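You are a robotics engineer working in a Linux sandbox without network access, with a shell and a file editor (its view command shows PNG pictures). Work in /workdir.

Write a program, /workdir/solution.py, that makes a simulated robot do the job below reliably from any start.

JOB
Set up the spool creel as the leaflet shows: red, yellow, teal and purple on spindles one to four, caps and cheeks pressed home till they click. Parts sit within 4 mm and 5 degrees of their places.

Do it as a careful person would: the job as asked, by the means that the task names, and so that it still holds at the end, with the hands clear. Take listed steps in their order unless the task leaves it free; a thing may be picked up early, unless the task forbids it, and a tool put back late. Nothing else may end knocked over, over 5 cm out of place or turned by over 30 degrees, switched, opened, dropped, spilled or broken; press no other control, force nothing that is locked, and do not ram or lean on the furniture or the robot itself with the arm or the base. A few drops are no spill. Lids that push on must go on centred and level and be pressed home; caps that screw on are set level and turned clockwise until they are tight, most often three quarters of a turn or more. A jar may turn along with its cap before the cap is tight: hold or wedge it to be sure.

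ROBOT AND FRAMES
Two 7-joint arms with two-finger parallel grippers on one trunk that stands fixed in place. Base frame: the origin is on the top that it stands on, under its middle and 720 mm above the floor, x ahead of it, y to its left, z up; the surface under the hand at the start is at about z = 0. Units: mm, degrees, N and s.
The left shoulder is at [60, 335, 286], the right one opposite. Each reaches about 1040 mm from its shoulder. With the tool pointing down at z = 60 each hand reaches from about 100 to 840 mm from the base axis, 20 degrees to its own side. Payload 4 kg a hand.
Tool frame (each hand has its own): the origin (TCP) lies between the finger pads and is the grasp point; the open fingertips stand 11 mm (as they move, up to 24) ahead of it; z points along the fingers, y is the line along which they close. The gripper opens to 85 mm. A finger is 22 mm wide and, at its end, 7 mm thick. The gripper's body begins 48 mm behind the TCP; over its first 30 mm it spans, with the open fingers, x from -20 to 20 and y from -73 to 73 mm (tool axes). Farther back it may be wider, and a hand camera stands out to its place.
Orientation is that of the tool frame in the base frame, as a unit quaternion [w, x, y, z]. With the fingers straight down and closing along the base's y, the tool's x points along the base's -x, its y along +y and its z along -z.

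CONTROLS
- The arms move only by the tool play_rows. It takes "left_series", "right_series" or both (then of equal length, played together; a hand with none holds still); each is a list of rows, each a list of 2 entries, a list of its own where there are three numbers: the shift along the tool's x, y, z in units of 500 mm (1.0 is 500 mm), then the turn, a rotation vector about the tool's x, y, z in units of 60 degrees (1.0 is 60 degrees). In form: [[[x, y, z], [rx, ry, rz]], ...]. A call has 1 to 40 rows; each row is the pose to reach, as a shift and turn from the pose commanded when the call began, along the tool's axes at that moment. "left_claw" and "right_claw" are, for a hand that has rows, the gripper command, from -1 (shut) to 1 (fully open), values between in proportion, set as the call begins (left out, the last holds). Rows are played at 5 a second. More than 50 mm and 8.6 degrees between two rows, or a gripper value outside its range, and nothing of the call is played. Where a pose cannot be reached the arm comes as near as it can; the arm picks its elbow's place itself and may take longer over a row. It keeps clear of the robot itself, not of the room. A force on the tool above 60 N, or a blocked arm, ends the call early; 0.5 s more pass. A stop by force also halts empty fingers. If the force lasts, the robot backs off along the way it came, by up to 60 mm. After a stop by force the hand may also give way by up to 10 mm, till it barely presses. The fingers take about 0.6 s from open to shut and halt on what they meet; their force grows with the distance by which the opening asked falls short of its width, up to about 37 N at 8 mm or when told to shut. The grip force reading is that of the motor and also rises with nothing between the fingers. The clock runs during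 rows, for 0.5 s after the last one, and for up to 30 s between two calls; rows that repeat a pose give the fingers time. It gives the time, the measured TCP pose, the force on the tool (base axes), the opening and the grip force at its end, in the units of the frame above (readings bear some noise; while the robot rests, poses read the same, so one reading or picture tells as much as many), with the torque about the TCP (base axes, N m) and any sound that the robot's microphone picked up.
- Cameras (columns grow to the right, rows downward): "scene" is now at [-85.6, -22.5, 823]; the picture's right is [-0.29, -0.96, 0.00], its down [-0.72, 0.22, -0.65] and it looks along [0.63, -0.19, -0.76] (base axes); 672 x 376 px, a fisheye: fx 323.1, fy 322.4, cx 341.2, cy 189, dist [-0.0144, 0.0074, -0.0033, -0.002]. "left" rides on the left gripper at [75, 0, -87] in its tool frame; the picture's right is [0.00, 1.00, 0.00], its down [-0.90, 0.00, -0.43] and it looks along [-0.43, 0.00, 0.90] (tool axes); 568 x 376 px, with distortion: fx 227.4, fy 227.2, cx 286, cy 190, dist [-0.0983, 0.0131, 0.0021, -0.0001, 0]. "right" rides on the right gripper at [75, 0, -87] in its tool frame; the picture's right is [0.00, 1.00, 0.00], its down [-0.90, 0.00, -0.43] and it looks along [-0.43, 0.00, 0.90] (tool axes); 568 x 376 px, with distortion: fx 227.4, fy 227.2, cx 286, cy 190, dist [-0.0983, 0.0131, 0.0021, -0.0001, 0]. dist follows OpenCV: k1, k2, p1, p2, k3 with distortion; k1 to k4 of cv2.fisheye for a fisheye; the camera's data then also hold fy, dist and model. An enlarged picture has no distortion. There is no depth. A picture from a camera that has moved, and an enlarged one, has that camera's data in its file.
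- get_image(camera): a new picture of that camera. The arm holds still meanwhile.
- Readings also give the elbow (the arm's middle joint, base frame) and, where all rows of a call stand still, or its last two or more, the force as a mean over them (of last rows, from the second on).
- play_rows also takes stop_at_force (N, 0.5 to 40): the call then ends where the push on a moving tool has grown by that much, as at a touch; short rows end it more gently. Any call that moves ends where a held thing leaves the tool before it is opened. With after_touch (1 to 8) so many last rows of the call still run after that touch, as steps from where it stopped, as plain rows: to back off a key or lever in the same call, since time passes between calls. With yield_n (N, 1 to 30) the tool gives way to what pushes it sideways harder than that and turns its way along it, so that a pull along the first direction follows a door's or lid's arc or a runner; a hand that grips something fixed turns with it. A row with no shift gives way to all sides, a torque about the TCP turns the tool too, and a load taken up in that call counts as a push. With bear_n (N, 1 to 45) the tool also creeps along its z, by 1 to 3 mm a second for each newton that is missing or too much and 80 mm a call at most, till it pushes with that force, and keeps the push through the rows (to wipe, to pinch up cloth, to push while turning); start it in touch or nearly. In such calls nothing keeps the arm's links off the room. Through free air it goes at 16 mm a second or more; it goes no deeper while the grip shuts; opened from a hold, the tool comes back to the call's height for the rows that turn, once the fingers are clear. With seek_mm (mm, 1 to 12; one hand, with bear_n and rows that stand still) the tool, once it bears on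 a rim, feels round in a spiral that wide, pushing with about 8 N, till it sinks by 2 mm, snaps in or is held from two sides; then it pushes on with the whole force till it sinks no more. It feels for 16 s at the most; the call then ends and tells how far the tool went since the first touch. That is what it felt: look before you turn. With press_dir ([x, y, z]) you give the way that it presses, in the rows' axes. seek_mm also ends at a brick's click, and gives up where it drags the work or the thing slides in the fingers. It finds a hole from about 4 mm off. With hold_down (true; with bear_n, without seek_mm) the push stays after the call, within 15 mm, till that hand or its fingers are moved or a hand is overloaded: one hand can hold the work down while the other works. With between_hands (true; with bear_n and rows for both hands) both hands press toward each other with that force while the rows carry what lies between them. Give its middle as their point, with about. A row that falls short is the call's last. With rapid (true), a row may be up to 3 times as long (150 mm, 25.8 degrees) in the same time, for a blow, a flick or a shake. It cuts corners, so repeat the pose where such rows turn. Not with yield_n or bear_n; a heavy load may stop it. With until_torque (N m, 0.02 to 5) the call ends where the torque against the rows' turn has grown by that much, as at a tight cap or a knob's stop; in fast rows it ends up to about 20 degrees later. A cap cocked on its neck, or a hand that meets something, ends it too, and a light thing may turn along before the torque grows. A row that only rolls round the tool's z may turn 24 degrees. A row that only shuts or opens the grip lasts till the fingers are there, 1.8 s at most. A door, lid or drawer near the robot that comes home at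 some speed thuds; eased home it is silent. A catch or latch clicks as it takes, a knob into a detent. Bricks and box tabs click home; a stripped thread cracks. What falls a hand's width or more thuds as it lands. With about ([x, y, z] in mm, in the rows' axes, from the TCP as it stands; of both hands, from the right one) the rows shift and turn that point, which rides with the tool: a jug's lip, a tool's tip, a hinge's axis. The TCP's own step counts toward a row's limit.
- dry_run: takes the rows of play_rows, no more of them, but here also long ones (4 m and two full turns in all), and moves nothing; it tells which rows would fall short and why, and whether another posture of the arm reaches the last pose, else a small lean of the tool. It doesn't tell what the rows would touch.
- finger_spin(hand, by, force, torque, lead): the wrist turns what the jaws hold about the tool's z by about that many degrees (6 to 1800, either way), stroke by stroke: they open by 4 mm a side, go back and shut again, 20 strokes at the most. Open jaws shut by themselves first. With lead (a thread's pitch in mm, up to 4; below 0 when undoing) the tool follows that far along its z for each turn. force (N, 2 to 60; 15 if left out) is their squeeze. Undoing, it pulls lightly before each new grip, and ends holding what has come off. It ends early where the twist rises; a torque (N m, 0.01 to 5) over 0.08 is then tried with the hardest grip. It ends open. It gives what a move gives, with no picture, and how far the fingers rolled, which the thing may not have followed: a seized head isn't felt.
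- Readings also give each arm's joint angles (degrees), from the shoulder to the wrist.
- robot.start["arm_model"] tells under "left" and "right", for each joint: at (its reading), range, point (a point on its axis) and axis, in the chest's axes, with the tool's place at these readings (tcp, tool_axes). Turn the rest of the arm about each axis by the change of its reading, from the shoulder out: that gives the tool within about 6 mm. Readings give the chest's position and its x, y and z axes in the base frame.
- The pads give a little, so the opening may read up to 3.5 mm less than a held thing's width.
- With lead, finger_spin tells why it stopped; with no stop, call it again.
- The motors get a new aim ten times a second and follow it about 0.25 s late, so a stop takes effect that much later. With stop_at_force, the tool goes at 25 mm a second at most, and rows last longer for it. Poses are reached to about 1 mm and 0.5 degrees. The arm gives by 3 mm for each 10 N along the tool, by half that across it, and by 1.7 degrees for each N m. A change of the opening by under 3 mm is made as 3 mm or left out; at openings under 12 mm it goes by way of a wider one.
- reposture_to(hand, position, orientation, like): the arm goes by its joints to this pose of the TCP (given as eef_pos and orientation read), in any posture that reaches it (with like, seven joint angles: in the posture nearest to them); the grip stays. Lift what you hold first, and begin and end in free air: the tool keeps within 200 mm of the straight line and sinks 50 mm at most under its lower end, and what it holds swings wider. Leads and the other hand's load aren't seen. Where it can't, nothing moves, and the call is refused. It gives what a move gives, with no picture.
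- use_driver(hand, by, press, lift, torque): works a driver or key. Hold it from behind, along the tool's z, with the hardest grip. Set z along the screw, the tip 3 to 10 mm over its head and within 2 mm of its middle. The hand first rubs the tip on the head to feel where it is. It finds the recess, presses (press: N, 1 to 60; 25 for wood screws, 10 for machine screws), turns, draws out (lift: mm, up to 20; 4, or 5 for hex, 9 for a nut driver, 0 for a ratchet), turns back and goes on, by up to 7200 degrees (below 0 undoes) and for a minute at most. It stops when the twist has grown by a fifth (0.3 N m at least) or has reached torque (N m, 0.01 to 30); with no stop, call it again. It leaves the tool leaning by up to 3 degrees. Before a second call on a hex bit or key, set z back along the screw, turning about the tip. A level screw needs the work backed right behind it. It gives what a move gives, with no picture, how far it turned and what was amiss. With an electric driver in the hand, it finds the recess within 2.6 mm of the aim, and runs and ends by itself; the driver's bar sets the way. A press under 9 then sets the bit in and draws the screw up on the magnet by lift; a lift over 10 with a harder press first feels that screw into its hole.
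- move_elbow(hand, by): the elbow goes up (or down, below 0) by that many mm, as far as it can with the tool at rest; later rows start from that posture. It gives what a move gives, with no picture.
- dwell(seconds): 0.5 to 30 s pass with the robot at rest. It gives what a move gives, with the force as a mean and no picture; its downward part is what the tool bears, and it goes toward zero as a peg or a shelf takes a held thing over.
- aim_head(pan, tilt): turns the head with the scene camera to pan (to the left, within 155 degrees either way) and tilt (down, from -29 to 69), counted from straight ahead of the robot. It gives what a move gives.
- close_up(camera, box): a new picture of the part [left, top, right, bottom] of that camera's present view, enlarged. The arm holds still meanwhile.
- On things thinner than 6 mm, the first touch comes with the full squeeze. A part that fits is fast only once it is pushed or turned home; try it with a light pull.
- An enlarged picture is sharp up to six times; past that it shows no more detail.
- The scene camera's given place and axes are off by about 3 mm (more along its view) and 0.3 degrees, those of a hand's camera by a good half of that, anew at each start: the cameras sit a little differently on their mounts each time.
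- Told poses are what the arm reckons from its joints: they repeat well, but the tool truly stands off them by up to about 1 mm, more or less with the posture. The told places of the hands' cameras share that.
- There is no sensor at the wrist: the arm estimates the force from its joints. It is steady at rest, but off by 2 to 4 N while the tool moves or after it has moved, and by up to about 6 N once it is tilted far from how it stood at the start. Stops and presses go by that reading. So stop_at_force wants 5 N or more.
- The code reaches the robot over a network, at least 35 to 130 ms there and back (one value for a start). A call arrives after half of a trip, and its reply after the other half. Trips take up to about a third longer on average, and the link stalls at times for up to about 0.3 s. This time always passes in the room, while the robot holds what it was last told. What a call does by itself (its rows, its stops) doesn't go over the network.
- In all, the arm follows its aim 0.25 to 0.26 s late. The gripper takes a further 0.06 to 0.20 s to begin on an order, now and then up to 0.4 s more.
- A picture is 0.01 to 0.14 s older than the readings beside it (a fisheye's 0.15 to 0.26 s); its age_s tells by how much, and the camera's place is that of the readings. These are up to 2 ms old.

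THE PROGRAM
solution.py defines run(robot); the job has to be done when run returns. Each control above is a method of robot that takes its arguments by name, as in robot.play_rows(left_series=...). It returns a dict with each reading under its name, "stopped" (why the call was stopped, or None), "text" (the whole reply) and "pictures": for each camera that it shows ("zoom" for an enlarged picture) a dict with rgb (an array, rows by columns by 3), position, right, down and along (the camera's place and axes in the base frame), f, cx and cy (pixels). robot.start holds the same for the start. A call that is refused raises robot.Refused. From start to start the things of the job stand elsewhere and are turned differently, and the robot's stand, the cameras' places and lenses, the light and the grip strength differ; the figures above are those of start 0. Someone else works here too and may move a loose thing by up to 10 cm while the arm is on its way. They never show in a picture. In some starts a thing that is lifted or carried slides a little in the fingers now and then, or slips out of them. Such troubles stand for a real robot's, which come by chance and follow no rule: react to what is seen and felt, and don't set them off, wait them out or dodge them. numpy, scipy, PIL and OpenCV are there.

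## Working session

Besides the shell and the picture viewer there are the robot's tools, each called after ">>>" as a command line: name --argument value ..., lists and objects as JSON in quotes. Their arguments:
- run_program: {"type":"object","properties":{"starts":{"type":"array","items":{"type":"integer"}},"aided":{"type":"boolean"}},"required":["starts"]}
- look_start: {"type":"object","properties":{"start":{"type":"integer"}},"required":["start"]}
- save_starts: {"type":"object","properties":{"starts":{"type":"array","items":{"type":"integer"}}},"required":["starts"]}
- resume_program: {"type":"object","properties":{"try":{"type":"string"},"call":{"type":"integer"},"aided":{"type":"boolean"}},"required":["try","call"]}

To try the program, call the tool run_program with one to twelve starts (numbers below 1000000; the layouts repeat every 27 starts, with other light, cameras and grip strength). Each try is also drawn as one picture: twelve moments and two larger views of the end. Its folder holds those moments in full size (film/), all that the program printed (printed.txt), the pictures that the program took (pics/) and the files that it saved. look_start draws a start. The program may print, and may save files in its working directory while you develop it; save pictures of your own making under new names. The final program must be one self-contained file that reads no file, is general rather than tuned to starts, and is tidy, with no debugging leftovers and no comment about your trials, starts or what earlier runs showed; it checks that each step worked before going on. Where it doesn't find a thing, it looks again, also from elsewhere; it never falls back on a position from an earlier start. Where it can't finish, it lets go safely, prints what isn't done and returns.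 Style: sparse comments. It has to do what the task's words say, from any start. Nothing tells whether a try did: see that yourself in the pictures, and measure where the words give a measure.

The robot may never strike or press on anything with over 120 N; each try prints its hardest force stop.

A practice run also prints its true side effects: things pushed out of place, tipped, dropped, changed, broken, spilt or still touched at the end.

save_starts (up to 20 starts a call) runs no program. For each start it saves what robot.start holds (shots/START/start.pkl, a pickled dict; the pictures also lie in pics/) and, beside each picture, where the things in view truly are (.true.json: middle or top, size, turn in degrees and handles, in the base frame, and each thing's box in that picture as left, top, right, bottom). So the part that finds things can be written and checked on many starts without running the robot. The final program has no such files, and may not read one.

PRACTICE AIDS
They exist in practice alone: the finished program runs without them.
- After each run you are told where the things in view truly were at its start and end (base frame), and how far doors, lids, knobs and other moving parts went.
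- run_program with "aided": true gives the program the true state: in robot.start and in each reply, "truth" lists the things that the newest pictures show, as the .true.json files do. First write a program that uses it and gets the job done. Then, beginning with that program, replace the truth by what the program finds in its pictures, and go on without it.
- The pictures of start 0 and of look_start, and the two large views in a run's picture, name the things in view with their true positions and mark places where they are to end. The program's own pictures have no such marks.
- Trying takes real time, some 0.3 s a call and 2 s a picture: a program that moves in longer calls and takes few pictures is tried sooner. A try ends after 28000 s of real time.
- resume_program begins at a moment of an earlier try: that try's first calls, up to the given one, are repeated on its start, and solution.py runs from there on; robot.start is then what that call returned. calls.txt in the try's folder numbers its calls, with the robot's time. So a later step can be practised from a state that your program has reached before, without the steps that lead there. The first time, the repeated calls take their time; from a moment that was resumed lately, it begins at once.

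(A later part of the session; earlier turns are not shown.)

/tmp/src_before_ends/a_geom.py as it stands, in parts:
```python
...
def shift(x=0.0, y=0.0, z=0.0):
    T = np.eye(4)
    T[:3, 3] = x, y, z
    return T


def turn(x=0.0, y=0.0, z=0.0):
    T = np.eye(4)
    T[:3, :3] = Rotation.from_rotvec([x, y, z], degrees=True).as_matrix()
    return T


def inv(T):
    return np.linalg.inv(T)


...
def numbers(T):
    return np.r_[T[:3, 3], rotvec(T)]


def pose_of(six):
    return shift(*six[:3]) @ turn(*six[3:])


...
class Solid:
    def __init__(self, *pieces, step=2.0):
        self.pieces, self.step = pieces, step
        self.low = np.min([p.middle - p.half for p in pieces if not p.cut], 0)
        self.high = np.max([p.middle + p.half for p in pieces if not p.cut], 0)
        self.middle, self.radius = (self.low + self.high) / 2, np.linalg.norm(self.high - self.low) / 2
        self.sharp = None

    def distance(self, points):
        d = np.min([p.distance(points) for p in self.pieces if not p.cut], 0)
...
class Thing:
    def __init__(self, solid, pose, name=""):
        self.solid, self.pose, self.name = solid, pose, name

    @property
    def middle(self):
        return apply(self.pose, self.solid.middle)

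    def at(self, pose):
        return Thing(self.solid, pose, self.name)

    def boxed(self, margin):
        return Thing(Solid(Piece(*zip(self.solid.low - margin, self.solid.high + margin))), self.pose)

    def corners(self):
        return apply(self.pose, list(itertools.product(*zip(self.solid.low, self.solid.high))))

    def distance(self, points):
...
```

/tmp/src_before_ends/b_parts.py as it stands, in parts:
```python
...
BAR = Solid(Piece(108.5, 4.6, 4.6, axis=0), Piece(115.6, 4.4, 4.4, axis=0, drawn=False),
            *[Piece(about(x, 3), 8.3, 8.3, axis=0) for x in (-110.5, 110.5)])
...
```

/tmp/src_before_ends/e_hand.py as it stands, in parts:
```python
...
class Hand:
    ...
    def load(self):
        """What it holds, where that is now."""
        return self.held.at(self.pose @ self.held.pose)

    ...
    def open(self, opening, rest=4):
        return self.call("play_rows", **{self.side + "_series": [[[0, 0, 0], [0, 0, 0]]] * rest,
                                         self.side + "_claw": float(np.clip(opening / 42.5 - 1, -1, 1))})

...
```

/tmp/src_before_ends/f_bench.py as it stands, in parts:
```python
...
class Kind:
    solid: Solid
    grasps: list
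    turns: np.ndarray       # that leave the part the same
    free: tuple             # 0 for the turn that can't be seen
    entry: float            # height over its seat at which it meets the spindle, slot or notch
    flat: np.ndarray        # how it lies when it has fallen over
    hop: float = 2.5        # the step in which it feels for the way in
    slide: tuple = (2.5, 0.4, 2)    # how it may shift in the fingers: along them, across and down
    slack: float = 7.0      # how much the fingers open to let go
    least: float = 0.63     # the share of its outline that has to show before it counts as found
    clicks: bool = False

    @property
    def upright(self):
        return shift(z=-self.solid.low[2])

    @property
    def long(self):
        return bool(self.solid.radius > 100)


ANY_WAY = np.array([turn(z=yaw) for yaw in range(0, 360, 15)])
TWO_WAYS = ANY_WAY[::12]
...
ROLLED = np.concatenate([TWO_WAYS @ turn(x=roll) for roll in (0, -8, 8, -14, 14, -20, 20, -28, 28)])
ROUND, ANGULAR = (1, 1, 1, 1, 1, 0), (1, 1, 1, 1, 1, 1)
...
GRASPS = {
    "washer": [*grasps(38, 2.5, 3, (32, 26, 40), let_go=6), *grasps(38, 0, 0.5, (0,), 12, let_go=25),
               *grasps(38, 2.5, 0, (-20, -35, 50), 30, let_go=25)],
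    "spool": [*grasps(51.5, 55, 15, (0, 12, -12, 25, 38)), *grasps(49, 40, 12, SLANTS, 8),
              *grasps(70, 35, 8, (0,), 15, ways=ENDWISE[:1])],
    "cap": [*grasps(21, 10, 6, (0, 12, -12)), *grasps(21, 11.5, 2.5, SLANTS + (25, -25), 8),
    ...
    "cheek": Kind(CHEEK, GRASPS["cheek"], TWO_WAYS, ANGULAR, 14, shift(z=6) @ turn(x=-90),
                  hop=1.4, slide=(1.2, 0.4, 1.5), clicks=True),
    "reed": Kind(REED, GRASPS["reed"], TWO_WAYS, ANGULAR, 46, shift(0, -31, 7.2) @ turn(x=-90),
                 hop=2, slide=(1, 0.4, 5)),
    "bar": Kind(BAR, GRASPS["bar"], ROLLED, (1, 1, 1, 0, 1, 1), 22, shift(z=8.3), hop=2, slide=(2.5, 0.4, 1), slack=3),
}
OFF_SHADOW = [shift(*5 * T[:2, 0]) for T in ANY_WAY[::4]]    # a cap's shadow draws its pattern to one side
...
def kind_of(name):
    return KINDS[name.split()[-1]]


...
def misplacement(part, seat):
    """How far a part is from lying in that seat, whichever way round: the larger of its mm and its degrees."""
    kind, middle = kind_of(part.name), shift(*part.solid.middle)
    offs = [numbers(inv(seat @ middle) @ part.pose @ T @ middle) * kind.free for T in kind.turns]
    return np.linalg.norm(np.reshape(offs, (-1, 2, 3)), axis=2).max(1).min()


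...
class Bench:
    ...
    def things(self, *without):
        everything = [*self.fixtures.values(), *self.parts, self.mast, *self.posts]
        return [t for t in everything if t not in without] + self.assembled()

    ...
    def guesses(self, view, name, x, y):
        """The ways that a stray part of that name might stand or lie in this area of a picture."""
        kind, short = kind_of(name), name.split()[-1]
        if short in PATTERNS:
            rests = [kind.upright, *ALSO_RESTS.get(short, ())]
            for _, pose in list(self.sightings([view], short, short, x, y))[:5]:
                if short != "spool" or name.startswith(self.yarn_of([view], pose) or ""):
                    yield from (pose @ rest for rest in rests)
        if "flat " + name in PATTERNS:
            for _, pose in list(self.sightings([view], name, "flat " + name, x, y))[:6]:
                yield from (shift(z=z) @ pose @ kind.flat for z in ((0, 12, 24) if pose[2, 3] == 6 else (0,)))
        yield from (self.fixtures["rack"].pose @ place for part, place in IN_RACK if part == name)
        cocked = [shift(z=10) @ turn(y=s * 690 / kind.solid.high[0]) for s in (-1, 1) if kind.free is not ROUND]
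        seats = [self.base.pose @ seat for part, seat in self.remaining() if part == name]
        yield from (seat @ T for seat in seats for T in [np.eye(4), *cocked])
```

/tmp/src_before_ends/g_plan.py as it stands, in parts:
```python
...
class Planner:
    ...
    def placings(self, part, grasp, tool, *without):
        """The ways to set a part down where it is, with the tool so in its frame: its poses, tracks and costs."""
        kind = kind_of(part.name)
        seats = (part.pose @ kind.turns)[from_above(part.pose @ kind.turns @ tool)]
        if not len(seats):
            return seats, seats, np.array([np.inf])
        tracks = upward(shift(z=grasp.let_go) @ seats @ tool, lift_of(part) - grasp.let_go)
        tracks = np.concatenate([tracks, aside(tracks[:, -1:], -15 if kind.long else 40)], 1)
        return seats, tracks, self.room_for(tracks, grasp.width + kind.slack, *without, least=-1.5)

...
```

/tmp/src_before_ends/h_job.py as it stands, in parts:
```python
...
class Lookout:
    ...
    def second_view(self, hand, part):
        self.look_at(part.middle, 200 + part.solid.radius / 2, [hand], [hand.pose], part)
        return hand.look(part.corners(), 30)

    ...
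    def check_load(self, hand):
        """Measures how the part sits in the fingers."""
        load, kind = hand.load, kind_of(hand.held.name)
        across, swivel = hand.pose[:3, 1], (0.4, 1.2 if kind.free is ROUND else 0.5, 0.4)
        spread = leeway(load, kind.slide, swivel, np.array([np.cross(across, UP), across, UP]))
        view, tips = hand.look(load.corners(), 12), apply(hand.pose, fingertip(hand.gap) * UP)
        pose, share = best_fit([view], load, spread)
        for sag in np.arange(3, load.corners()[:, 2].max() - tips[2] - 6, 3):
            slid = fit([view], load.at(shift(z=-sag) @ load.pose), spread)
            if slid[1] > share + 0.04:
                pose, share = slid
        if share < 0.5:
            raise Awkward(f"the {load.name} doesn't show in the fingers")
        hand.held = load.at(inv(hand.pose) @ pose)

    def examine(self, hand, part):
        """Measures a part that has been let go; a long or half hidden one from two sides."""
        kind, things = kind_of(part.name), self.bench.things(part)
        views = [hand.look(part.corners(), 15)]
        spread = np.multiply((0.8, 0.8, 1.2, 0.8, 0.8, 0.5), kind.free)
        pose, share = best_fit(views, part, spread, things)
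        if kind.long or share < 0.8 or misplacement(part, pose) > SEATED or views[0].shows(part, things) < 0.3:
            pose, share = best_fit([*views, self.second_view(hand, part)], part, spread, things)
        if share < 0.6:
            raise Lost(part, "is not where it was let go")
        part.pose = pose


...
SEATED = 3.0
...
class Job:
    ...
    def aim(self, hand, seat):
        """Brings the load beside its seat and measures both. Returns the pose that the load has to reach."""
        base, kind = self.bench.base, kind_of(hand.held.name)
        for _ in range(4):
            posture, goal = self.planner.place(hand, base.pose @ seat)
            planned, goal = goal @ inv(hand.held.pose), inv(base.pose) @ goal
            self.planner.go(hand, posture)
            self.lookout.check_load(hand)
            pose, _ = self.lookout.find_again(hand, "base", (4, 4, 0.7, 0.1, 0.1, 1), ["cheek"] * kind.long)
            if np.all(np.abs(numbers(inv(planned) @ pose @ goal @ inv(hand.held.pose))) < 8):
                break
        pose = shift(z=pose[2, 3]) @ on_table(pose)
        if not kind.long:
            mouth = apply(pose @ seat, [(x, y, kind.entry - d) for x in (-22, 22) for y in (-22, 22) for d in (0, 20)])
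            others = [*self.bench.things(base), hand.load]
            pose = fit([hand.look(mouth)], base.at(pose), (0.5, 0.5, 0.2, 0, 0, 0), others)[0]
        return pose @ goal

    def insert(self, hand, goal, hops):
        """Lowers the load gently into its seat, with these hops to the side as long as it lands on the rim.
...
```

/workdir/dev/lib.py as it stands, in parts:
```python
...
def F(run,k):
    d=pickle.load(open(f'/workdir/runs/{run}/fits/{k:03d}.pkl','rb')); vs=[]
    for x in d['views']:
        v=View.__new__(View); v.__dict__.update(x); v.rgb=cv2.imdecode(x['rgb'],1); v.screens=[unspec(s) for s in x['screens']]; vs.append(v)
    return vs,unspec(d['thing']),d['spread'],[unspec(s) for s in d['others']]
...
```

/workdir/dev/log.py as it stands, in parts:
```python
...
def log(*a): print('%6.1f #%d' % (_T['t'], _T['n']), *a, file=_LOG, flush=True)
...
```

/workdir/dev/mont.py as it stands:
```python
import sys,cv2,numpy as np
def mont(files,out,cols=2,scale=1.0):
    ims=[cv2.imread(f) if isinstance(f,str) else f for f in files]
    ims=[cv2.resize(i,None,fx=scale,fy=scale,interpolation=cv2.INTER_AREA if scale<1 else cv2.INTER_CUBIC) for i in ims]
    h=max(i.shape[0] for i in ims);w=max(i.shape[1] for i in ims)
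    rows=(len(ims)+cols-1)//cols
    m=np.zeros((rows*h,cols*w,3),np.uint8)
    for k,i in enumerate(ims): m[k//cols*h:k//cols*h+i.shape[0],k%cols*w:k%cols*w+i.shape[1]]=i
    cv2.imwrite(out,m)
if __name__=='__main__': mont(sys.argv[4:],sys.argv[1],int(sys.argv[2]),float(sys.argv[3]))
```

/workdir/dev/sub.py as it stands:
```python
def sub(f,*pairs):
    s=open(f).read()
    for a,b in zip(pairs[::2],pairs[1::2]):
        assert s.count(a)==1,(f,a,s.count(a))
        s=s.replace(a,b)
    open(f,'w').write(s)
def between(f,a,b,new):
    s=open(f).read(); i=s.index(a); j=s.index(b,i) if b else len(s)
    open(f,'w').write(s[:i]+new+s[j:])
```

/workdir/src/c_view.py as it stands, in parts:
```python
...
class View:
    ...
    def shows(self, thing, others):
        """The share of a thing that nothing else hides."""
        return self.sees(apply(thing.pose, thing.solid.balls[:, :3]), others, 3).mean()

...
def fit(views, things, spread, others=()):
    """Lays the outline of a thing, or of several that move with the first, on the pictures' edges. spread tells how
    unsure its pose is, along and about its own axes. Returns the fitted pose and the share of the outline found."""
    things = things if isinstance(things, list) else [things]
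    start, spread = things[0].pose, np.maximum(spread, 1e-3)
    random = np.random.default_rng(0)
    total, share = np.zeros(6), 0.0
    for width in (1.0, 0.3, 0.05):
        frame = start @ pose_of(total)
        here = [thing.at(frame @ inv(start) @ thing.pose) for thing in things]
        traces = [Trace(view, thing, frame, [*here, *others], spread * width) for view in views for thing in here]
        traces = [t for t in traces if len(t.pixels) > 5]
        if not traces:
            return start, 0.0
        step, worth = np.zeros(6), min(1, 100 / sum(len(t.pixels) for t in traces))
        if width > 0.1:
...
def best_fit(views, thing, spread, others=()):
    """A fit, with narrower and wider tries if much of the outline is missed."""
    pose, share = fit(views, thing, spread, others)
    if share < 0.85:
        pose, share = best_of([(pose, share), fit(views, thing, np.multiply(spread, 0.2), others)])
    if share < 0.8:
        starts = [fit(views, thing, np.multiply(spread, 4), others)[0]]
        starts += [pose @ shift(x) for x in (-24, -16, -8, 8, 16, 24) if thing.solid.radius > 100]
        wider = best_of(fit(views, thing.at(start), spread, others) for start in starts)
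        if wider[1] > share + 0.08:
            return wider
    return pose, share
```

```bash
cd /workdir; cat dev/log.py dev/lib.py dev/drop.py dev/build.sh dev/resume.sh dev/ev.sh; ls -t dev/*.py /tmp/*.py | head -20; ls runs | tail -40
```

```text
# ---- development logging
import pickle, time, os, traceback, sys
np.set_printoptions(precision=2, suppress=True, linewidth=220)
_LOG = open('log.txt', 'w'); _T = {'t': 0, 'n': 0, 'fit': 0, 'truth': []}
os.makedirs('fits', exist_ok=True)
def log(*a): print('%6.1f #%d' % (_T['t'], _T['n']), *a, file=_LOG, flush=True)
class Spy:
    def __init__(s, r): s.r = r; s.start = r.start; s.Refused = r.Refused
    def __getattr__(s, name):
        f = getattr(s.r, name)
        def g(**k):
            try: r = f(**k)
            except s.r.Refused as e:
                log('REFUSED', name, e); raise
            _T['n'] += 1; _T['t'] = r.get('time_s', _T['t'])
            if r.get('truth'): _T['truth'] = r['truth']
            if name in ('play_rows', 'reposture_to'):
                side = k.get('hand') or ('left' if 'left_series' in k else 'right')
                opts = {a: (np.round(b, 2).tolist()) for a, b in k.items() if a not in ('hand', 'position', 'orientation', 'like') and 'series' not in a}
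                extra = {a: b for a, b in r.items() if b and not a.startswith(('left', 'right', 'chest', 'head ', 'stopped')) and a not in ('text', 'time_s', 'pictures', 'truth')}
                lines = ['STOP' if 'changed by as much' in r['stopped'] else 'STOP ' + r['stopped'][:150]] if r['stopped'] else []
                opts.pop('press_dir', 0)
                log('  ', name[:4], side[0], sys._getframe(2).f_back.f_code.co_name, len(k.get(side + '_series', ())), opts, np.array(r[side + '_eef_pos']), 'q', np.round(r[side + '_joint angles']).astype(int), 'F', np.round(r[side + '_ft_force'], 1), 'gap', r[side + '_finger_gap'], r[side + '_grasp_force'], extra or '', ' | '.join(lines)[:400])
            return r
        return g
_fit = fit
def _overlay(view, thing, others):
    im = (255 * (view.rgb[..., ::-1] / 255.) ** .7).astype('u1').copy()
    Pp, tn, out = thing.solid.outline(apply(inv(thing.pose), view.eye))
    seen = view.sees(apply(thing.pose, Pp + .35 * out), [thing, *others])
    for u in view.project(apply(thing.pose, Pp[seen])): cv2.circle(im, (int(round(u[0] * 16)), int(round(u[1] * 16))), 12, (255, 255, 0), -1, cv2.LINE_AA, 4)
    return im
def _spec(t):
    for n, v in list(globals().items()):
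        if v is t.solid: return n, t.pose, t.name
    return [(p.middle, p.half, p.axis, p.cut, p.drawn) for p in t.solid.pieces], t.pose, t.name
def fit(views, things, spread, others=()):
    pose, share = _fit(views, things, spread, others)
    who = sys._getframe(1).f_code.co_name
    if who in ('best_fit', '<listcomp>'): who = sys._getframe(2).f_code.co_name + '*'
    thing, *more = things if isinstance(things, list) else [things]
    if who != 'take_stock' and not (who == 'ranked' and (share < 0.72 or len(views) == 1 and share < 0.8)):
        _T['fit'] += 1; k = _T['fit']
        tr = _T['truth']; tr = tr.get('things', tr) if isinstance(tr, dict) else tr
        mid = thing.at(pose).middle; c = [t for t in tr if all(w in t['name'] for w in thing.name.split())]
        e = min([mid - t['centre'] for t in c], key=np.linalg.norm) if c else ''
        log('  fit', k, who, thing.name, 'share %.2f' % share, 'moved', numbers(inv(thing.pose) @ pose), 'at', pose[:3, 3], '%.1f' % yaw_of(pose), 'err', e)
        cv2.imwrite('fits/%03d.jpg' % k, _overlay(views[-1], thing.at(pose), others), [1, 88])
        pickle.dump(dict(views=[dict(rgb=cv2.imencode('.jpg', v.rgb, [1, 97])[1], axes=v.axes, eye=v.eye, f=v.f, centre=v.centre, size=v.size, screens=[_spec(t) for t in v.screens]) for v in views], thing=_spec(thing), more=[_spec(t) for t in more], spread=spread, others=[_spec(t) for t in others]), open('fits/%03d.pkl' % k, 'wb'))
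    return pose, share
def _wrap(cls, name, after=None):
    f = getattr(cls, name)
    def g(self, *a, **k):
        t0 = time.process_time()
        if not after: log(name.upper(), *[x if isinstance(x, str) else getattr(x, 'name', getattr(x, 'side', '')) for x in a])
        try: r = f(self, *a, **k)
        except Hiccup as e:
            if not hasattr(e, 'told'): log('!!', name, type(e).__name__, e); e.told = 1
            raise
        if after: log(name, '%.1fs' % (time.process_time() - t0), after(self, r, *a))
        return r
    setattr(cls, name, g)
for _n in ('step', 'take', 'fetch', 'aim', 'insert', 'recover', 'press', 'set_aside', 'drag', 'hand_over', 'inspect', 'withdraw'):
    if hasattr(Job, _n): _wrap(Job, _n)
for _n in ('calibrate', 'study', 'hunt', 'examine', 'find_fallen'): _wrap(Lookout, _n)
_wrap(Bench, 'take_stock', lambda b, r, *a: ' '.join('%s%.2f@%d,%d,%d' % (p.name[:3], b.scores.get(p, 0), *p.pose[:3, 3]) for p in b.loose))
_wrap(Planner, 'pick', lambda p, r, *a: (round(r[0], 1), r[1].side, r[2].round().tolist(), 'spin', round(yaw_of(r[3])), 'tilt', round(180 - lean_of(r[4].pose)), 'w', r[4].width) if len(r) > 1 else 'none')
_wrap(Lookout, 'calibrate', lambda j, r, h: numbers(h.correction))
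_wrap(Job, 'insert', lambda j, r, h, g, *a: ('height %.1f' if r else '!! MISS %.1f') % (h.load.pose[2, 3] - g[2, 3]))
_wrap(Job, 'attempt', lambda j, r, *a: 'ok')
_wrap(Lookout, 'examine', lambda j, r, h, p: 'off %.1f %s' % (min(misplacement(p, j.bench.base.pose @ s) for n, s in STEPS if n == p.name), p.name))
def _dump(job):
    b = job.bench
    d = dict(n=_T['n'], start={k: v for k, v in job.lookout.robot.start.items() if k in ('arm_model', 'chest position', 'chest axes')},
             pictures={k: {a: (c.shape if a == 'rgb' else c) for a, c in dict(p).items()} for k, p in job.lookout.robot.start['pictures'].items()},
             fixtures={k: _spec(t) for k, t in b.fixtures.items()}, spots=b.spots, unseen=b.unseen, studied=b.studied,
             hands=[(h.correction, h.calibrated) for h in job.hands], scores=[b.scores.get(p, 1) for p in b.loose],
             **{k: [_spec(t) for t in getattr(b, k)] for k in ('room', 'loose', 'racked', 'fallen', 'placed')})
    os.makedirs('state', exist_ok=True); pickle.dump(d, open('state/%d.pkl' % _T['n'], 'wb'))
def _unspec(s):
    sol, pose, name = s
    return Thing(globals()[sol] if isinstance(sol, str) else Solid(*[Piece(*zip(m - h, m + h), axis=a, cut=c, drawn=d) for m, h, a, c, d in sol]), pose, name)
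def _load(job):
    d, b = _STATE, job.bench
    b.fixtures = {k: _unspec(t) for k, t in d['fixtures'].items()}; b.spots, b.unseen = d['spots'], d['unseen']
    for k in ('room', 'loose', 'racked', 'fallen', 'placed'): setattr(b, k, [_unspec(t) for t in d.get(k, ())])
    b.studied = d['studied'] if isinstance(d.get('studied'), set) else {'board'}
    b.scores = {**dict(zip(b.loose, d['scores'])), **{k: 9 for k in b.fixtures}}
    for h, (c, ok) in zip(job.hands, d['hands']): h.correction, h.calibrated = c, ok
    _T['n'] = d['n']
_step = Job.step
def _step2(self, *a):
    _dump(self); return _step(self, *a)
Job.step = _step2
_STATE = None
_run = run
def run(robot):
    spy = Spy(robot)
    if _STATE:
        spy.start = {**robot.start, **_STATE['start'], 'pictures': {k: {**p, 'rgb': np.zeros(p['rgb'], 'u1')} for k, p in _STATE['pictures'].items()}}
        _init = Job.__init__
        def _init2(job, r): _init(job, r); _load(job)
        Job.__init__ = _init2
    try: _run(spy)
    except Exception:
        log(traceback.format_exc()); print(traceback.format_exc()[-300:])
    print('sim %.0f s, %d calls, cpu %.0f' % (_T['t'], _T['n'], time.process_time()))
import glob,pickle,os,sys,json,time
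import numpy as np
np.set_printoptions(precision=2,suppress=True,linewidth=170)
for _f in sorted(glob.glob('/workdir/src/?_*.py')): exec(compile(open(_f).read(),_f,'exec'))
from mont import mont
def P(n,d): return pickle.load(open(f'/workdir/runs/{d}/{n}.pkl','rb'))
def draw(view,things,others=(),gamma=0.7,scale=1):
    im=(255*(view.rgb[...,::-1]/255.)**gamma).astype('u1').copy()
    im=cv2.resize(im,None,fx=scale,fy=scale,interpolation=cv2.INTER_CUBIC)
    for t in things:
        Pp,tn,out=t.solid.outline(apply(inv(t.pose),view.eye))
        seen=view.sees(apply(t.pose,Pp+.35*out),[*things,*others])
        for u in view.project(apply(t.pose,Pp[seen])):
            u=(u+.5)*scale-.5
            cv2.circle(im,(int(round(u[0]*16)),int(round(u[1]*16))),14,(255,255,0),-1,cv2.LINE_AA,4)
    return im
def show(T): return np.r_[T[:3,3],rotvec(T)]
def V(n,d):
    v=View.__new__(View); v.__dict__.update(P(n,d))
    if d=='008_start0': v.centre=v.centre-.5
    if hasattr(v,'tool'): v.screens=[Thing(fingers(round(v.gap)),v.tool)]
    return v
def bundle(make,dims,free,groups,T0,prior=(1.5,1.5,1.5,.2,.2,.2),others=(),iters=6,first=(2,2,2,.3,.3,.7)):
    """fit dims and one pose per group of views"""
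    dims=dict(dims); T0s=T0 if isinstance(T0,list) else [T0]*len(groups)
    poses=[fit(g,Thing(make(**dims),T),first,others)[0].pose for g,T in zip(groups,T0s)]
    n=len(free); prior=np.array(prior)
    for it in range(iters):
        S=make(**dims); A=np.eye(n+6*len(groups))*1e-1; b=np.zeros(len(A)); res=[]
        for gi,g in enumerate(groups):
            sl=slice(n+6*gi,n+6*gi+6); A[sl,sl]+=np.diag(prior**-2.); b[sl]-=show(inv(T0s[gi])@poses[gi])/prior**2
            for v in g:
                t=Trace(v,Thing(S,poses[gi]),others,np.array([1,1,1,0,0,0.]))
                if len(t.pixels)<4: continue
                off,w=t.nearest_edges(np.zeros(6),[1,.8,.6,.4,.3,.3,.3,.3][it]); w=w/(0.5**2+(0.15*t.scale)**2)
                Pp=t.P; own=np.argmin([np.abs(p.distance(Pp))+np.abs(np.sort(np.abs(np.abs(Pp-p.middle)-p.half),1)[:,1] if p.axis is None else 0)+(0 if p.drawn else 9) for p in S.pieces],0)
                J=np.zeros((len(Pp),len(A))); J[:,sl]=t.slope
                for k,name in enumerate(free):
                    S2=make(**{**dims,name:dims[name]+.1})
                    m=np.array([p.middle for p in S.pieces])[own];h=np.array([p.half for p in S.pieces])[own]
                    m2=np.array([p.middle for p in S2.pieces])[own];h2=np.array([p.half for p in S2.pieces])[own]
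                    J[:,k]=((v.project(apply(poses[gi],m2+(Pp-m)/h*h2))-t.pixels)*t.normals).sum(1)*10
                A+=J.T@(J*w[:,None]); b+=J.T@(off*w); res.append(np.sqrt(np.sum(w*(off/t.scale)**2)/w.sum()))
        x=np.linalg.solve(A,b)
        for k,name in enumerate(free): dims[name]+=x[k]
        poses=[T@shift(*x[n+6*i:n+6*i+3])@turn(*x[n+6*i+3:n+6*i+6]) for i,T in enumerate(poses)]
    sd=np.sqrt(np.diag(np.linalg.inv(A)))
    print({k:'%.2f+-%.2f'%(dims[k],sd[i]) for i,k in enumerate(free)},'rms',np.array(res))
    for T in poses: print('  ',show(T))
    return make(**dims),poses
def truth(s):
    out=[]
    for f in sorted(glob.glob(f'/workdir/shots/{s}/pics/*.true.json')):
        for t in json.load(open(f))['things']:
            if not any(o['name']==t['name'] and o['centre']==t['centre'] for o in out): out.append(t)
    return out
SURV=(0,1,3,7,11,12,13,14,16,17,18,19)
def unspec(s):
    sol,pose,name=s
    if isinstance(sol,str): sol=globals()[sol]
    else: sol=Solid(*[Piece(*zip(m-h,m+h),axis=a,cut=c,drawn=d) for m,h,a,c,d in sol])
    return Thing(sol,pose,name)
def F(run,k):
    d=pickle.load(open(f'/workdir/runs/{run}/fits/{k:03d}.pkl','rb')); vs=[]
    for x in d['views']:
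        v=View.__new__(View); v.__dict__.update(x); v.rgb=cv2.imdecode(x['rgb'],1); v.screens=[unspec(s) for s in x['screens']]; vs.append(v)
    return vs,unspec(d['thing']),d['spread'],[unspec(s) for s in d['others']]
def load_job(run,n):
    d=pickle.load(open(f'/workdir/runs/{run}/state/{n}.pkl','rb'))
    class R: pass
    r=R(); r.start={**d['start'],'pictures':{}}
    for s in ('left','right'):
        arm=Arm(r.start,s); T=arm.forward(PARKED[None])[0][0]
        r.start.update({s+'_eef_pos':T[:3,3],s+'_orientation':np.roll(Rotation.from_matrix(T[:3,:3]).as_quat(),1),s+'_joint angles':PARKED,s+'_finger_gap':30})
    job=Job(r); b=job.bench
    b.fixtures={k:unspec(t) for k,t in d['fixtures'].items()}; b.spots,b.unseen=d['spots'],d['unseen']
    for k in ('room','loose','racked','fallen','placed'): setattr(b,k,[unspec(t) for t in d.get(k,())])
    return job
_rng = None; _travel = Planner.travel; _done = set()
def _travel2(self, hand, goal):
    n = len(self.bench.placed)
    if hand.held and n not in _done:
        _done.add(n)
        if _rng.uniform() < _P[hand.held.name.split()[-1]]:
            if _rng.uniform() < 0.4: hand.move(shift(z=-_rng.uniform(0, 85)) @ hand.pose)
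            else:
                way = next(w for w in self.ways(hand, goal) if self.is_free(hand, w))
                q = np.concatenate([np.linspace(a, b, 10)[1:] for a, b in zip(way, way[1:])]); k = _rng.integers(len(q) - 1)
                _travel(self, hand, q[k])
            load, hand.held = hand.load, None
            log('DROP', load.name, load.middle); hand.open(hand.gap + 20, rest=3); hand.open(0)
            raise Lost(load, 'was dropped')
    return _travel(self, hand, goal)
Planner.travel = _travel2
_run1 = run
def run(robot):
    global _rng
    _rng = np.random.default_rng(int(abs(robot.start['left_eef_pos'][0] * 10 + robot.start['pictures']['left']['f'] * 100))); _run1(robot)
#!/bin/bash
# build.sh [extra files]: library plus a development script
cd /workdir; cat src/?_*.py "$@" > solution.py
#!/bin/bash
# resume.sh RUN CALL [extra files]: dev build that begins with the state dumped at that call
cd /workdir; r=$1; n=$2; shift 2
python3 -c "
import base64,zlib
print('import base64, zlib; _STATE = pickle.loads(zlib.decompress(base64.b64decode(%r)))' % base64.b64encode(zlib.compress(open('runs/$r/state/$n.pkl','rb').read())))" > /tmp/state.py
dev/build.sh dev/log.py /tmp/state.py "$@"
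#!/bin/bash
# ev.sh RUN...: the events of runs
for r in "$@"; do echo == $r; grep -E '!!|DROP|STEP|fit .* find_fallen|SET_ASIDE|DRAG|HAND_OVER|FETCH|Traceback' $r/log.txt | sed -E 's/moved \[[^]]*\] //; s/ +/ /g; s/\[ /[/g' | cut -c1-130 | awk '{k=$3 $4 $5 $6 $7; if(k==p){c++}else{if(c)printf " x%d",c+1; c=0; printf "\n%s",$0}; p=k}' | awk '/STEP/{h=$0;f="";next} /FETCH/&&h{f=1;next} h&&NF{print h;h=""} NF{print}' | head -${N:-40}; done
/tmp/t.py
/tmp/e.py
/tmp/p.py
/tmp/state.py
dev/hem.py
dev/log.py
/tmp/m.py
dev/t2.py
/tmp/v.py
dev/mc.py
/tmp/caps3.py
/tmp/lf3.py
/tmp/lf2.py
/tmp/lf.py
/tmp/caps2.py
/tmp/caps.py
/tmp/reg.py
/tmp/surv.py
/tmp/c_view_old.py
/tmp/t7.py
028_start38
028_start39
028_start40
028_start41
029_start54
029_start55
029_start56
029_start57
029_start58
029_start59
029_start60
029_start61
029_start62
029_start63
029_start64
029_start65
030_start66
030_start67
030_start68
030_start69
030_start70
030_start71
030_start72
030_start73
031_start28
031_start30
031_start32
031_start35
031_start38
031_start40
032_start66
033_start66
034_start28
034_start32
034_start36
034_start41
034_start56
034_start61
034_start63
034_start70
```

```bash
cd /workdir; cat /tmp/e.py; echo ------; cat /tmp/t.py; echo -----; grep -n "fit .*\(reed\|bar\)" runs/029_start54/log.txt | cut -c1-200 | head -30
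```

```text
import sys; sys.path.insert(0, 'dev')
from sub import *
sub('src/c_view.py', '''            step, share = np.linalg.solve(A, b)[:6], np.mean(np.concatenate(found) > 0.15)
        total = numbers(pose_of(total) @ pose_of(step))
    return start @ pose_of(total), share
''', '''            step = np.linalg.solve(A, b)[:6]
        total = numbers(pose_of(total) @ pose_of(step))
    found = np.concatenate(found) > 0.15
    ends = np.concatenate([np.abs(t.slope[:, 0]) > 0.4 * t.scale for t in traces])
    global LAST; LAST = found.mean(), found[ends].sum() / max(ends.sum(), 1), ends.sum()
    return start @ pose_of(total), found.mean()
''')
------
from lib import *
import lib
ims = []
for run, k in (('029_start56', 163), ('029_start65', 233), ('034_start56', 523), ('034_start56', 484)):
    vs, t, sp, ot = F(run, k); pose, s = fit(vs, t, sp, ot)
    for v in vs:
        print(run, k, fit([v], t.at(pose), np.array(sp) / 10, ot)[1], lib.LAST)
        ims.append(draw(v, [t.at(pose)], ot))
mont(ims, '/tmp/m.png', 2)
-----
599: 762.0 #423   fit 114 fetch* reed share 0.97 moved [-0.27  0.21  0.01 -0.22  0.02  0.06] at [ 272.38 -597.97   16.01] -8.4 err 
601: 766.4 #425   fit 115 fetch* reed share 0.95 moved [ 0.16 -0.   -0.01  0.09  0.01 -0.  ] at [ 272.54 -598.     16.  ] -8.4 err 
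609: 779.1 #432   fit 116 check_load* reed share 0.94 moved [-0.28  0.15 -0.84  0.18  0.29 -0.16] at [ 257.09 -195.31  136.07] 91.2 err 
619: 792.6 #439   fit 118 examine* reed share 0.99 moved [ 0.05  0.15  0.13 -0.21 -0.19 -0.04] at [ 278.33 -183.33   36.63] -88.7 err 
621: 799.1 #441   fit 119 examine* reed share 0.98 moved [-0.51  0.2   0.1  -0.15  0.06 -0.03] at [ 278.37 -182.77   36.6 ] -88.6 err 
630: 805.6 #444   fit 120 fetch* bar share 0.93 moved [ 0.02  0.41 -0.36  0.   -0.01 -0.07] at [ 288.99 -488.54   20.64] -8.5 err 
632: 810.8 #446   fit 121 fetch* bar share 0.83 moved [-0.01 -0.08 -0.13  0.   -0.01 -0.05] at [ 288.97 -488.61   20.51] -8.6 err 
633: 810.8 #446   fit 122 fetch* bar share 0.83 moved [-0.02 -0.08 -0.02  0.   -0.   -0.04] at [ 288.96 -488.61   20.63] -8.6 err 
641: 822.1 #453   fit 123 check_load* bar share 0.84 moved [ 0.85 -0.46 -0.13 -0.   -0.06  0.1 ] at [ 319.51 -166.62  146.24] -88.6 err 
642: 822.1 #453   fit 124 check_load* bar share 0.81 moved [ 0.88 -0.22 -0.05 -0.   -0.02  0.16] at [ 319.76 -166.65  146.32] -88.6 err 
653: 834.6 #461   fit 126 examine* bar share 0.82 moved [-0.47  0.38  0.22  0.    0.28  0.11] at [ 299.84 -182.11   65.72] -88.6 err 
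654: 834.6 #461   fit 127 examine* bar share 0.83 moved [-0.19  0.24  0.1   0.    0.07  0.03] at [ 299.71 -182.39   65.6 ] -88.6 err 
656: 839.7 #463   fit 128 examine* bar share 0.88 moved [-0.49 -0.02  0.5   0.    0.22 -0.31] at [ 299.44 -182.1    66.  ] -89.0 err 
665: 848.2 #466   fit 129 fetch* bar share 0.96 moved [-0.35  0.14 -0.39  0.    0.    0.06] at [ 280.47 -543.15   20.61] -8.4 err 
667: 853.4 #468   fit 130 fetch* bar share 0.96 moved [ 0.07 -0.12 -0.33 -0.   -0.03  0.01] at [ 280.53 -543.28   20.27] -8.4 err 
675: 865.2 #475   fit 131 check_load* bar share 0.95 moved [-0.41 -0.36  0.42 -0.    0.23 -0.34] at [ 234.6  -198.59  146.8 ] 91.0 err 
687: 879.0 #484   fit 133 examine* bar share 0.87 moved [-0.08 -0.81 -0.38  0.   -0.23 -0.  ] at [ 257.05 -183.5    65.12] -88.7 err 
690: 893.4 #487   fit 134 examine* bar share 0.86 moved [-0.17 -0.57 -0.02  0.   -0.17 -0.06] at [ 257.29 -183.4    65.48] -88.8 err 
```

```bash
cd /workdir; cat > /tmp/e.py <<'EOF'
import sys; sys.path.insert(0, 'dev')
from sub import *
sub('src/c_view.py', '''    found = np.concatenate(found) > 0.15
    ends = np.concatenate([np.abs(t.slope[:, 0]) > 0.4 * t.scale for t in traces])
    global LAST; LAST = found.mean(), found[ends].sum() / max(ends.sum(), 1), ends.sum()
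    return start @ pose_of(total), found.mean()
''', '''    found = np.concatenate(found) > 0.15
    ends = found[np.concatenate([np.abs(t.slope[:, 0]) > 0.4 * t.scale for t in traces])]
    shares = found.mean(), (ends.sum() + 3.6) / (len(ends) + 6)
    return start @ pose_of(total), np.average(shares, weights=(2, things[0].solid.long))
''')
sub('src/c_view.py', '''Returns the fitted pose and the share of the outline found."""''', '''Returns the fitted pose and the share of the outline found,
    in which a long thing's ends count for a third."""''')
sub('src/c_view.py', '''    total, share = np.zeros(6), 0.0
''', '''    total = np.zeros(6)
''')
sub('src/c_view.py', '''if thing.solid.radius > 100]''', '''if thing.solid.long]''')
sub('src/a_geom.py', '''        self.sharp = None

    def distance''', '''        self.long = bool(self.high[0] > 10 * self.high[1])
        self.sharp = None

    def distance''')
sub('src/f_bench.py', '''

    @property
    def long(self):
        return bool(self.solid.radius > 100)
''', '''
''')
sub('src/f_bench.py', '''    clicks: bool = False
''', '''    clicks: bool = False
    askew: tuple = ()       # how it may lie when it has half missed its seat
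''')
sub('src/f_bench.py', '''ANY_WAY = np.array(''', '''def tipped(x, z, pitch):
    return shift(x, 0, z) @ turn(y=pitch), shift(-x, 0, z) @ turn(y=-pitch)


ANY_WAY = np.array(''')
sub('src/f_bench.py', '''                  hop=1.4, slide=(1.2, 0.4, 1.5), clicks=True),''', '''                  hop=1.4, slide=(1.2, 0.4, 1.5), clicks=True, askew=tipped(0, 10, 19)),''')
sub('src/f_bench.py', '''                 hop=2, slide=(1, 0.4, 5)),
    "bar": Kind(BAR, GRASPS["bar"], ROLLED, (1, 1, 1, 0, 1, 1), 22, shift(z=8.3), hop=2, slide=(2.5, 0.4, 1), slack=3),
''', '''                 hop=2, slide=(1, 0.4, 5), askew=tipped(0, 10, 6) + tipped(20, -6, -3.5)),
    "bar": Kind(BAR, GRASPS["bar"], ROLLED, (1, 1, 1, 0, 1, 1), 22, shift(z=8.3),
                hop=2, slide=(2.5, 0.4, 1), slack=3, askew=tipped(0, 10, 6) + tipped(23, -13, -10)),
''')
sub('src/f_bench.py', '''        cocked = [shift(z=10) @ turn(y=s * 690 / kind.solid.high[0]) for s in (-1, 1) if kind.free is not ROUND]
''', '')
sub('src/f_bench.py', '''for T in [np.eye(4), *cocked])''', '''for T in [np.eye(4), *kind.askew])''')
sub('src/g_plan.py', '''-15 if kind.long else 40''', '''-15 if part.solid.long else 40''')
sub('src/h_job.py', '''        pose, share = best_fit([view], load, spread)
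''', '''        pose, share = (fit if load.solid.long else best_fit)([view], load, spread)
''')
sub('src/h_job.py', '''        if kind.long or share < 0.8 or misplacement(part, pose) > SEATED or views[0].shows(part, things) < 0.3:
            pose, share = best_fit([*views, self.second_view(hand, part)], part, spread, things)
        if share < 0.6:
''', '''        if part.solid.long or share < 0.8 or misplacement(part, pose) > SEATED or views[0].shows(part, things) < 0.3:
            views.append(self.second_view(hand, part))
            pose, share = best_fit(views, part, spread, things)
            for T in kind.askew if share < 0.85 else ():
                other = fit(views, part.at(part.pose @ T), 4 * spread, things)
                if other[1] > share + 0.05:
                    pose, share = other
        if share < 0.55:
''')
sub('src/h_job.py', '''["cheek"] * kind.long)''', '''["cheek"] * kind.solid.long)''')
sub('src/h_job.py', '''        if not kind.long:''', '''        if not kind.solid.long:''')
EOF
python3 /tmp/e.py; grep -n "\.long" src/*; awk 'length>120{print FILENAME": "FNR}' src/*; cat dev/py
```

```text
src/a_geom.py:136:        self.long = bool(self.high[0] > 10 * self.high[1])
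src/c_view.py:167:    return start @ pose_of(total), np.average(shares, weights=(2, things[0].solid.long))
src/c_view.py:181:        starts += [pose @ shift(x) for x in (-24, -16, -8, 8, 16, 24) if thing.solid.long]
src/g_plan.py:75:        tracks = np.concatenate([tracks, aside(tracks[:, -1:], -15 if part.solid.long else 40)], 1)
src/h_job.py:211:        pose, share = (fit if load.solid.long else best_fit)([view], load, spread)
src/h_job.py:226:        if part.solid.long or share < 0.8 or misplacement(part, pose) > SEATED or views[0].shows(part, things) < 0.3:
src/h_job.py:301:            pose, _ = self.lookout.find_again(hand, "base", (4, 4, 0.7, 0.1, 0.1, 1), ["cheek"] * kind.solid.long)
src/h_job.py:305:        if not kind.solid.long:
#!/bin/bash
cd /workdir; PYTHONPATH=dev:$PYTHONPATH python3 "$@"
```

```bash
cd /workdir; cat > /tmp/t.py <<'EOF'
from lib import *
import re
runs = sorted(glob.glob('runs/029_*') + glob.glob('runs/030_*') + glob.glob('runs/034_*'))[int(sys.argv[1])::2]
for r in runs:
    seen = set(); out = {'fetch': [], 'check_load': [], 'examine': []}
    for l in open(r + '/log.txt'):
        m = re.match(r'\s*[\d.]+ #(\d+)\s+fit (\d+) (fetch|check_load|examine)\* (reed|bar|cheek) share', l)
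        if not m or m[1] in seen: continue
        seen.add(m[1]); vs, t, sp, ot = F(r[5:], int(m[2])); kind = kind_of(t.name)
        if m[3] == 'examine':
            if len(vs) < 2: continue
            pose, share = best_fit(vs, t, sp, ot); s0 = share; alt = 0
            for T in kind.askew if share < 0.85 else ():
                other = fit(vs, t.at(t.pose @ T), 4 * sp, ot); alt = max(alt, other[1]) if misplacement(t.at(other[0]), t.pose) > 3 else alt
                if other[1] > share + 0.05: pose, share = other
            out['examine'].append('%s%s:%.2f/%.2f off%.1f' % (t.name[0], m[2], s0, alt, misplacement(t.at(pose), t.pose)))
        elif t.name != 'cheek':
            pose, share = (best_fit if m[3] == 'fetch' else fit)(vs, t, sp, ot)
            d = np.abs(numbers(inv(t.pose) @ pose))[0]
            if share < 0.75 or d > 4: out[m[3]].append('%s%s:%.2f dx%.0f' % (t.name[0], m[2], share, d))
    print(r[5:], ' | '.join(k[0] + ' ' + ' '.join(v) for k, v in out.items() if v), flush=True)
EOF
export OMP_NUM_THREADS=1; (dev/py /tmp/t.py 0 > /tmp/o0 2>&1 & dev/py /tmp/t.py 1 > /tmp/o1 2>&1; wait); sort /tmp/o0 /tmp/o1
```

```text
029_start54 e r119:0.95/0.00 off0.6 b128:0.88/0.00 off0.7 b134:0.88/0.00 off0.6
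029_start55 e r165:0.93/0.00 off0.4 b180:0.86/0.00 off0.4 b187:0.88/0.00 off1.0
029_start56 c b175:0.61 dx0 | e r148:0.87/0.00 off0.5 b163:0.63/0.64 off2.1 b196:0.80/0.57 off1.0
029_start57 e r176:0.90/0.00 off0.7 b191:0.76/0.67 off0.5 b215:0.85/0.00 off0.3
029_start58 e r144:0.97/0.00 off1.6 b160:0.79/0.67 off1.1 b184:0.86/0.00 off1.8
029_start59 e r137:0.96/0.00 off0.7 b152:0.81/0.44 off1.0 b167:0.87/0.00 off0.6
029_start60 c b173:0.68 dx1 | e r146:0.93/0.00 off2.4 b161:0.65/0.62 off1.5 b185:0.74/0.55 off1.7
029_start61 e r190:0.90/0.00 off2.1 b205:0.78/0.70 off0.2 b220:0.81/0.62 off2.7
029_start62 e r123:0.94/0.00 off0.8 b129:0.89/0.00 off1.6 b135:0.80/0.69 off2.5
029_start63 e r190:0.94/0.00 off0.7 b196:0.79/0.52 off1.3 b203:0.86/0.00 off1.0
029_start64 e r160:0.95/0.00 off0.3 b167:0.87/0.00 off0.7 b173:0.87/0.00 off0.4
029_start65 e r227:0.93/0.00 off0.6 b233:0.68/0.69 off0.3 b249:0.70/0.67 off1.1
030_start66 e r347:0.92/0.00 off0.6 b365:0.76/0.68 off0.3 b383:0.86/0.00 off1.4
030_start67 e r373:0.95/0.00 off0.7 b382:0.72/0.56 off0.4 b400:0.86/0.00 off0.9
030_start68 e r524:0.92/0.00 off0.4 b541:0.83/0.49 off1.2 b552:0.82/0.63 off0.8
030_start69 e r483:0.93/0.00 off1.4 b492:0.82/0.74 off0.2 b502:0.78/0.57 off1.1
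030_start70 e r679:0.96/0.00 off1.2 b689:0.88/0.00 off0.9 b707:0.80/0.79 off2.4
030_start71 e r384:0.90/0.00 off1.6 b393:0.85/0.00 off0.5 b402:0.87/0.00 off1.4
030_start72 e r626:0.91/0.00 off0.5 b635:0.86/0.00 off0.8 b644:0.87/0.00 off1.5
030_start73 e r340:0.88/0.00 off0.7 b349:0.89/0.00 off0.6 b358:0.82/0.65 off1.6
034_start28 e r366:0.91/0.00 off1.1 b374:0.90/0.00 off0.7 b408:0.89/0.00 off0.5
034_start32 f b654:0.69 dx0 b664:0.72 dx0 b722:0.73 dx1 b732:0.66 dx0 b775:0.75 dx1 b855:0.86 dx22 b883:0.75 dx3 b885:0.71 dx2 b916:0.78 dx19 b926:0.69 dx21 b936:0.75 dx1 b938:0.69 dx0 | c b796:0.64 dx1 b816:0.71 dx0 | e r653:0.98/0.00 off0.5 b793:0.85/0.80 off1.4 b845:0.64/0.95 off25.6 b982:0.61/0.84 off24.9
034_start36 e r341:0.98/0.00 off0.8 b358:0.78/0.68 off0.4 b405:0.86/0.00 off1.2
034_start41 f b611:0.64 dx26 b621:0.57 dx2 b631:0.56 dx14 b675:0.75 dx28 b738:0.90 dx19 b740:0.71 dx17 | e r479:0.91/0.00 off0.9 b496:0.82/0.73 off1.7 b756:0.84/0.62 off1.3
034_start56 e r484:0.98/0.00 off9.6 r506:0.83/0.61 off1.0 b523:0.66/0.66 off0.5 b542:0.78/0.57 off1.3
034_start61 c r480:0.74 dx0 | e r490:0.91/0.00 off2.0 b507:0.78/0.73 off0.8 b525:0.74/0.79 off3.0
034_start63 e r513:0.95/0.00 off0.6 b521:0.78/0.58 off0.4 b538:0.89/0.00 off1.0
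034_start70 f b294:0.91 dx25 b353:0.88 dx7 b357:0.84 dx5 | e r239:0.96/0.00 off1.4
```

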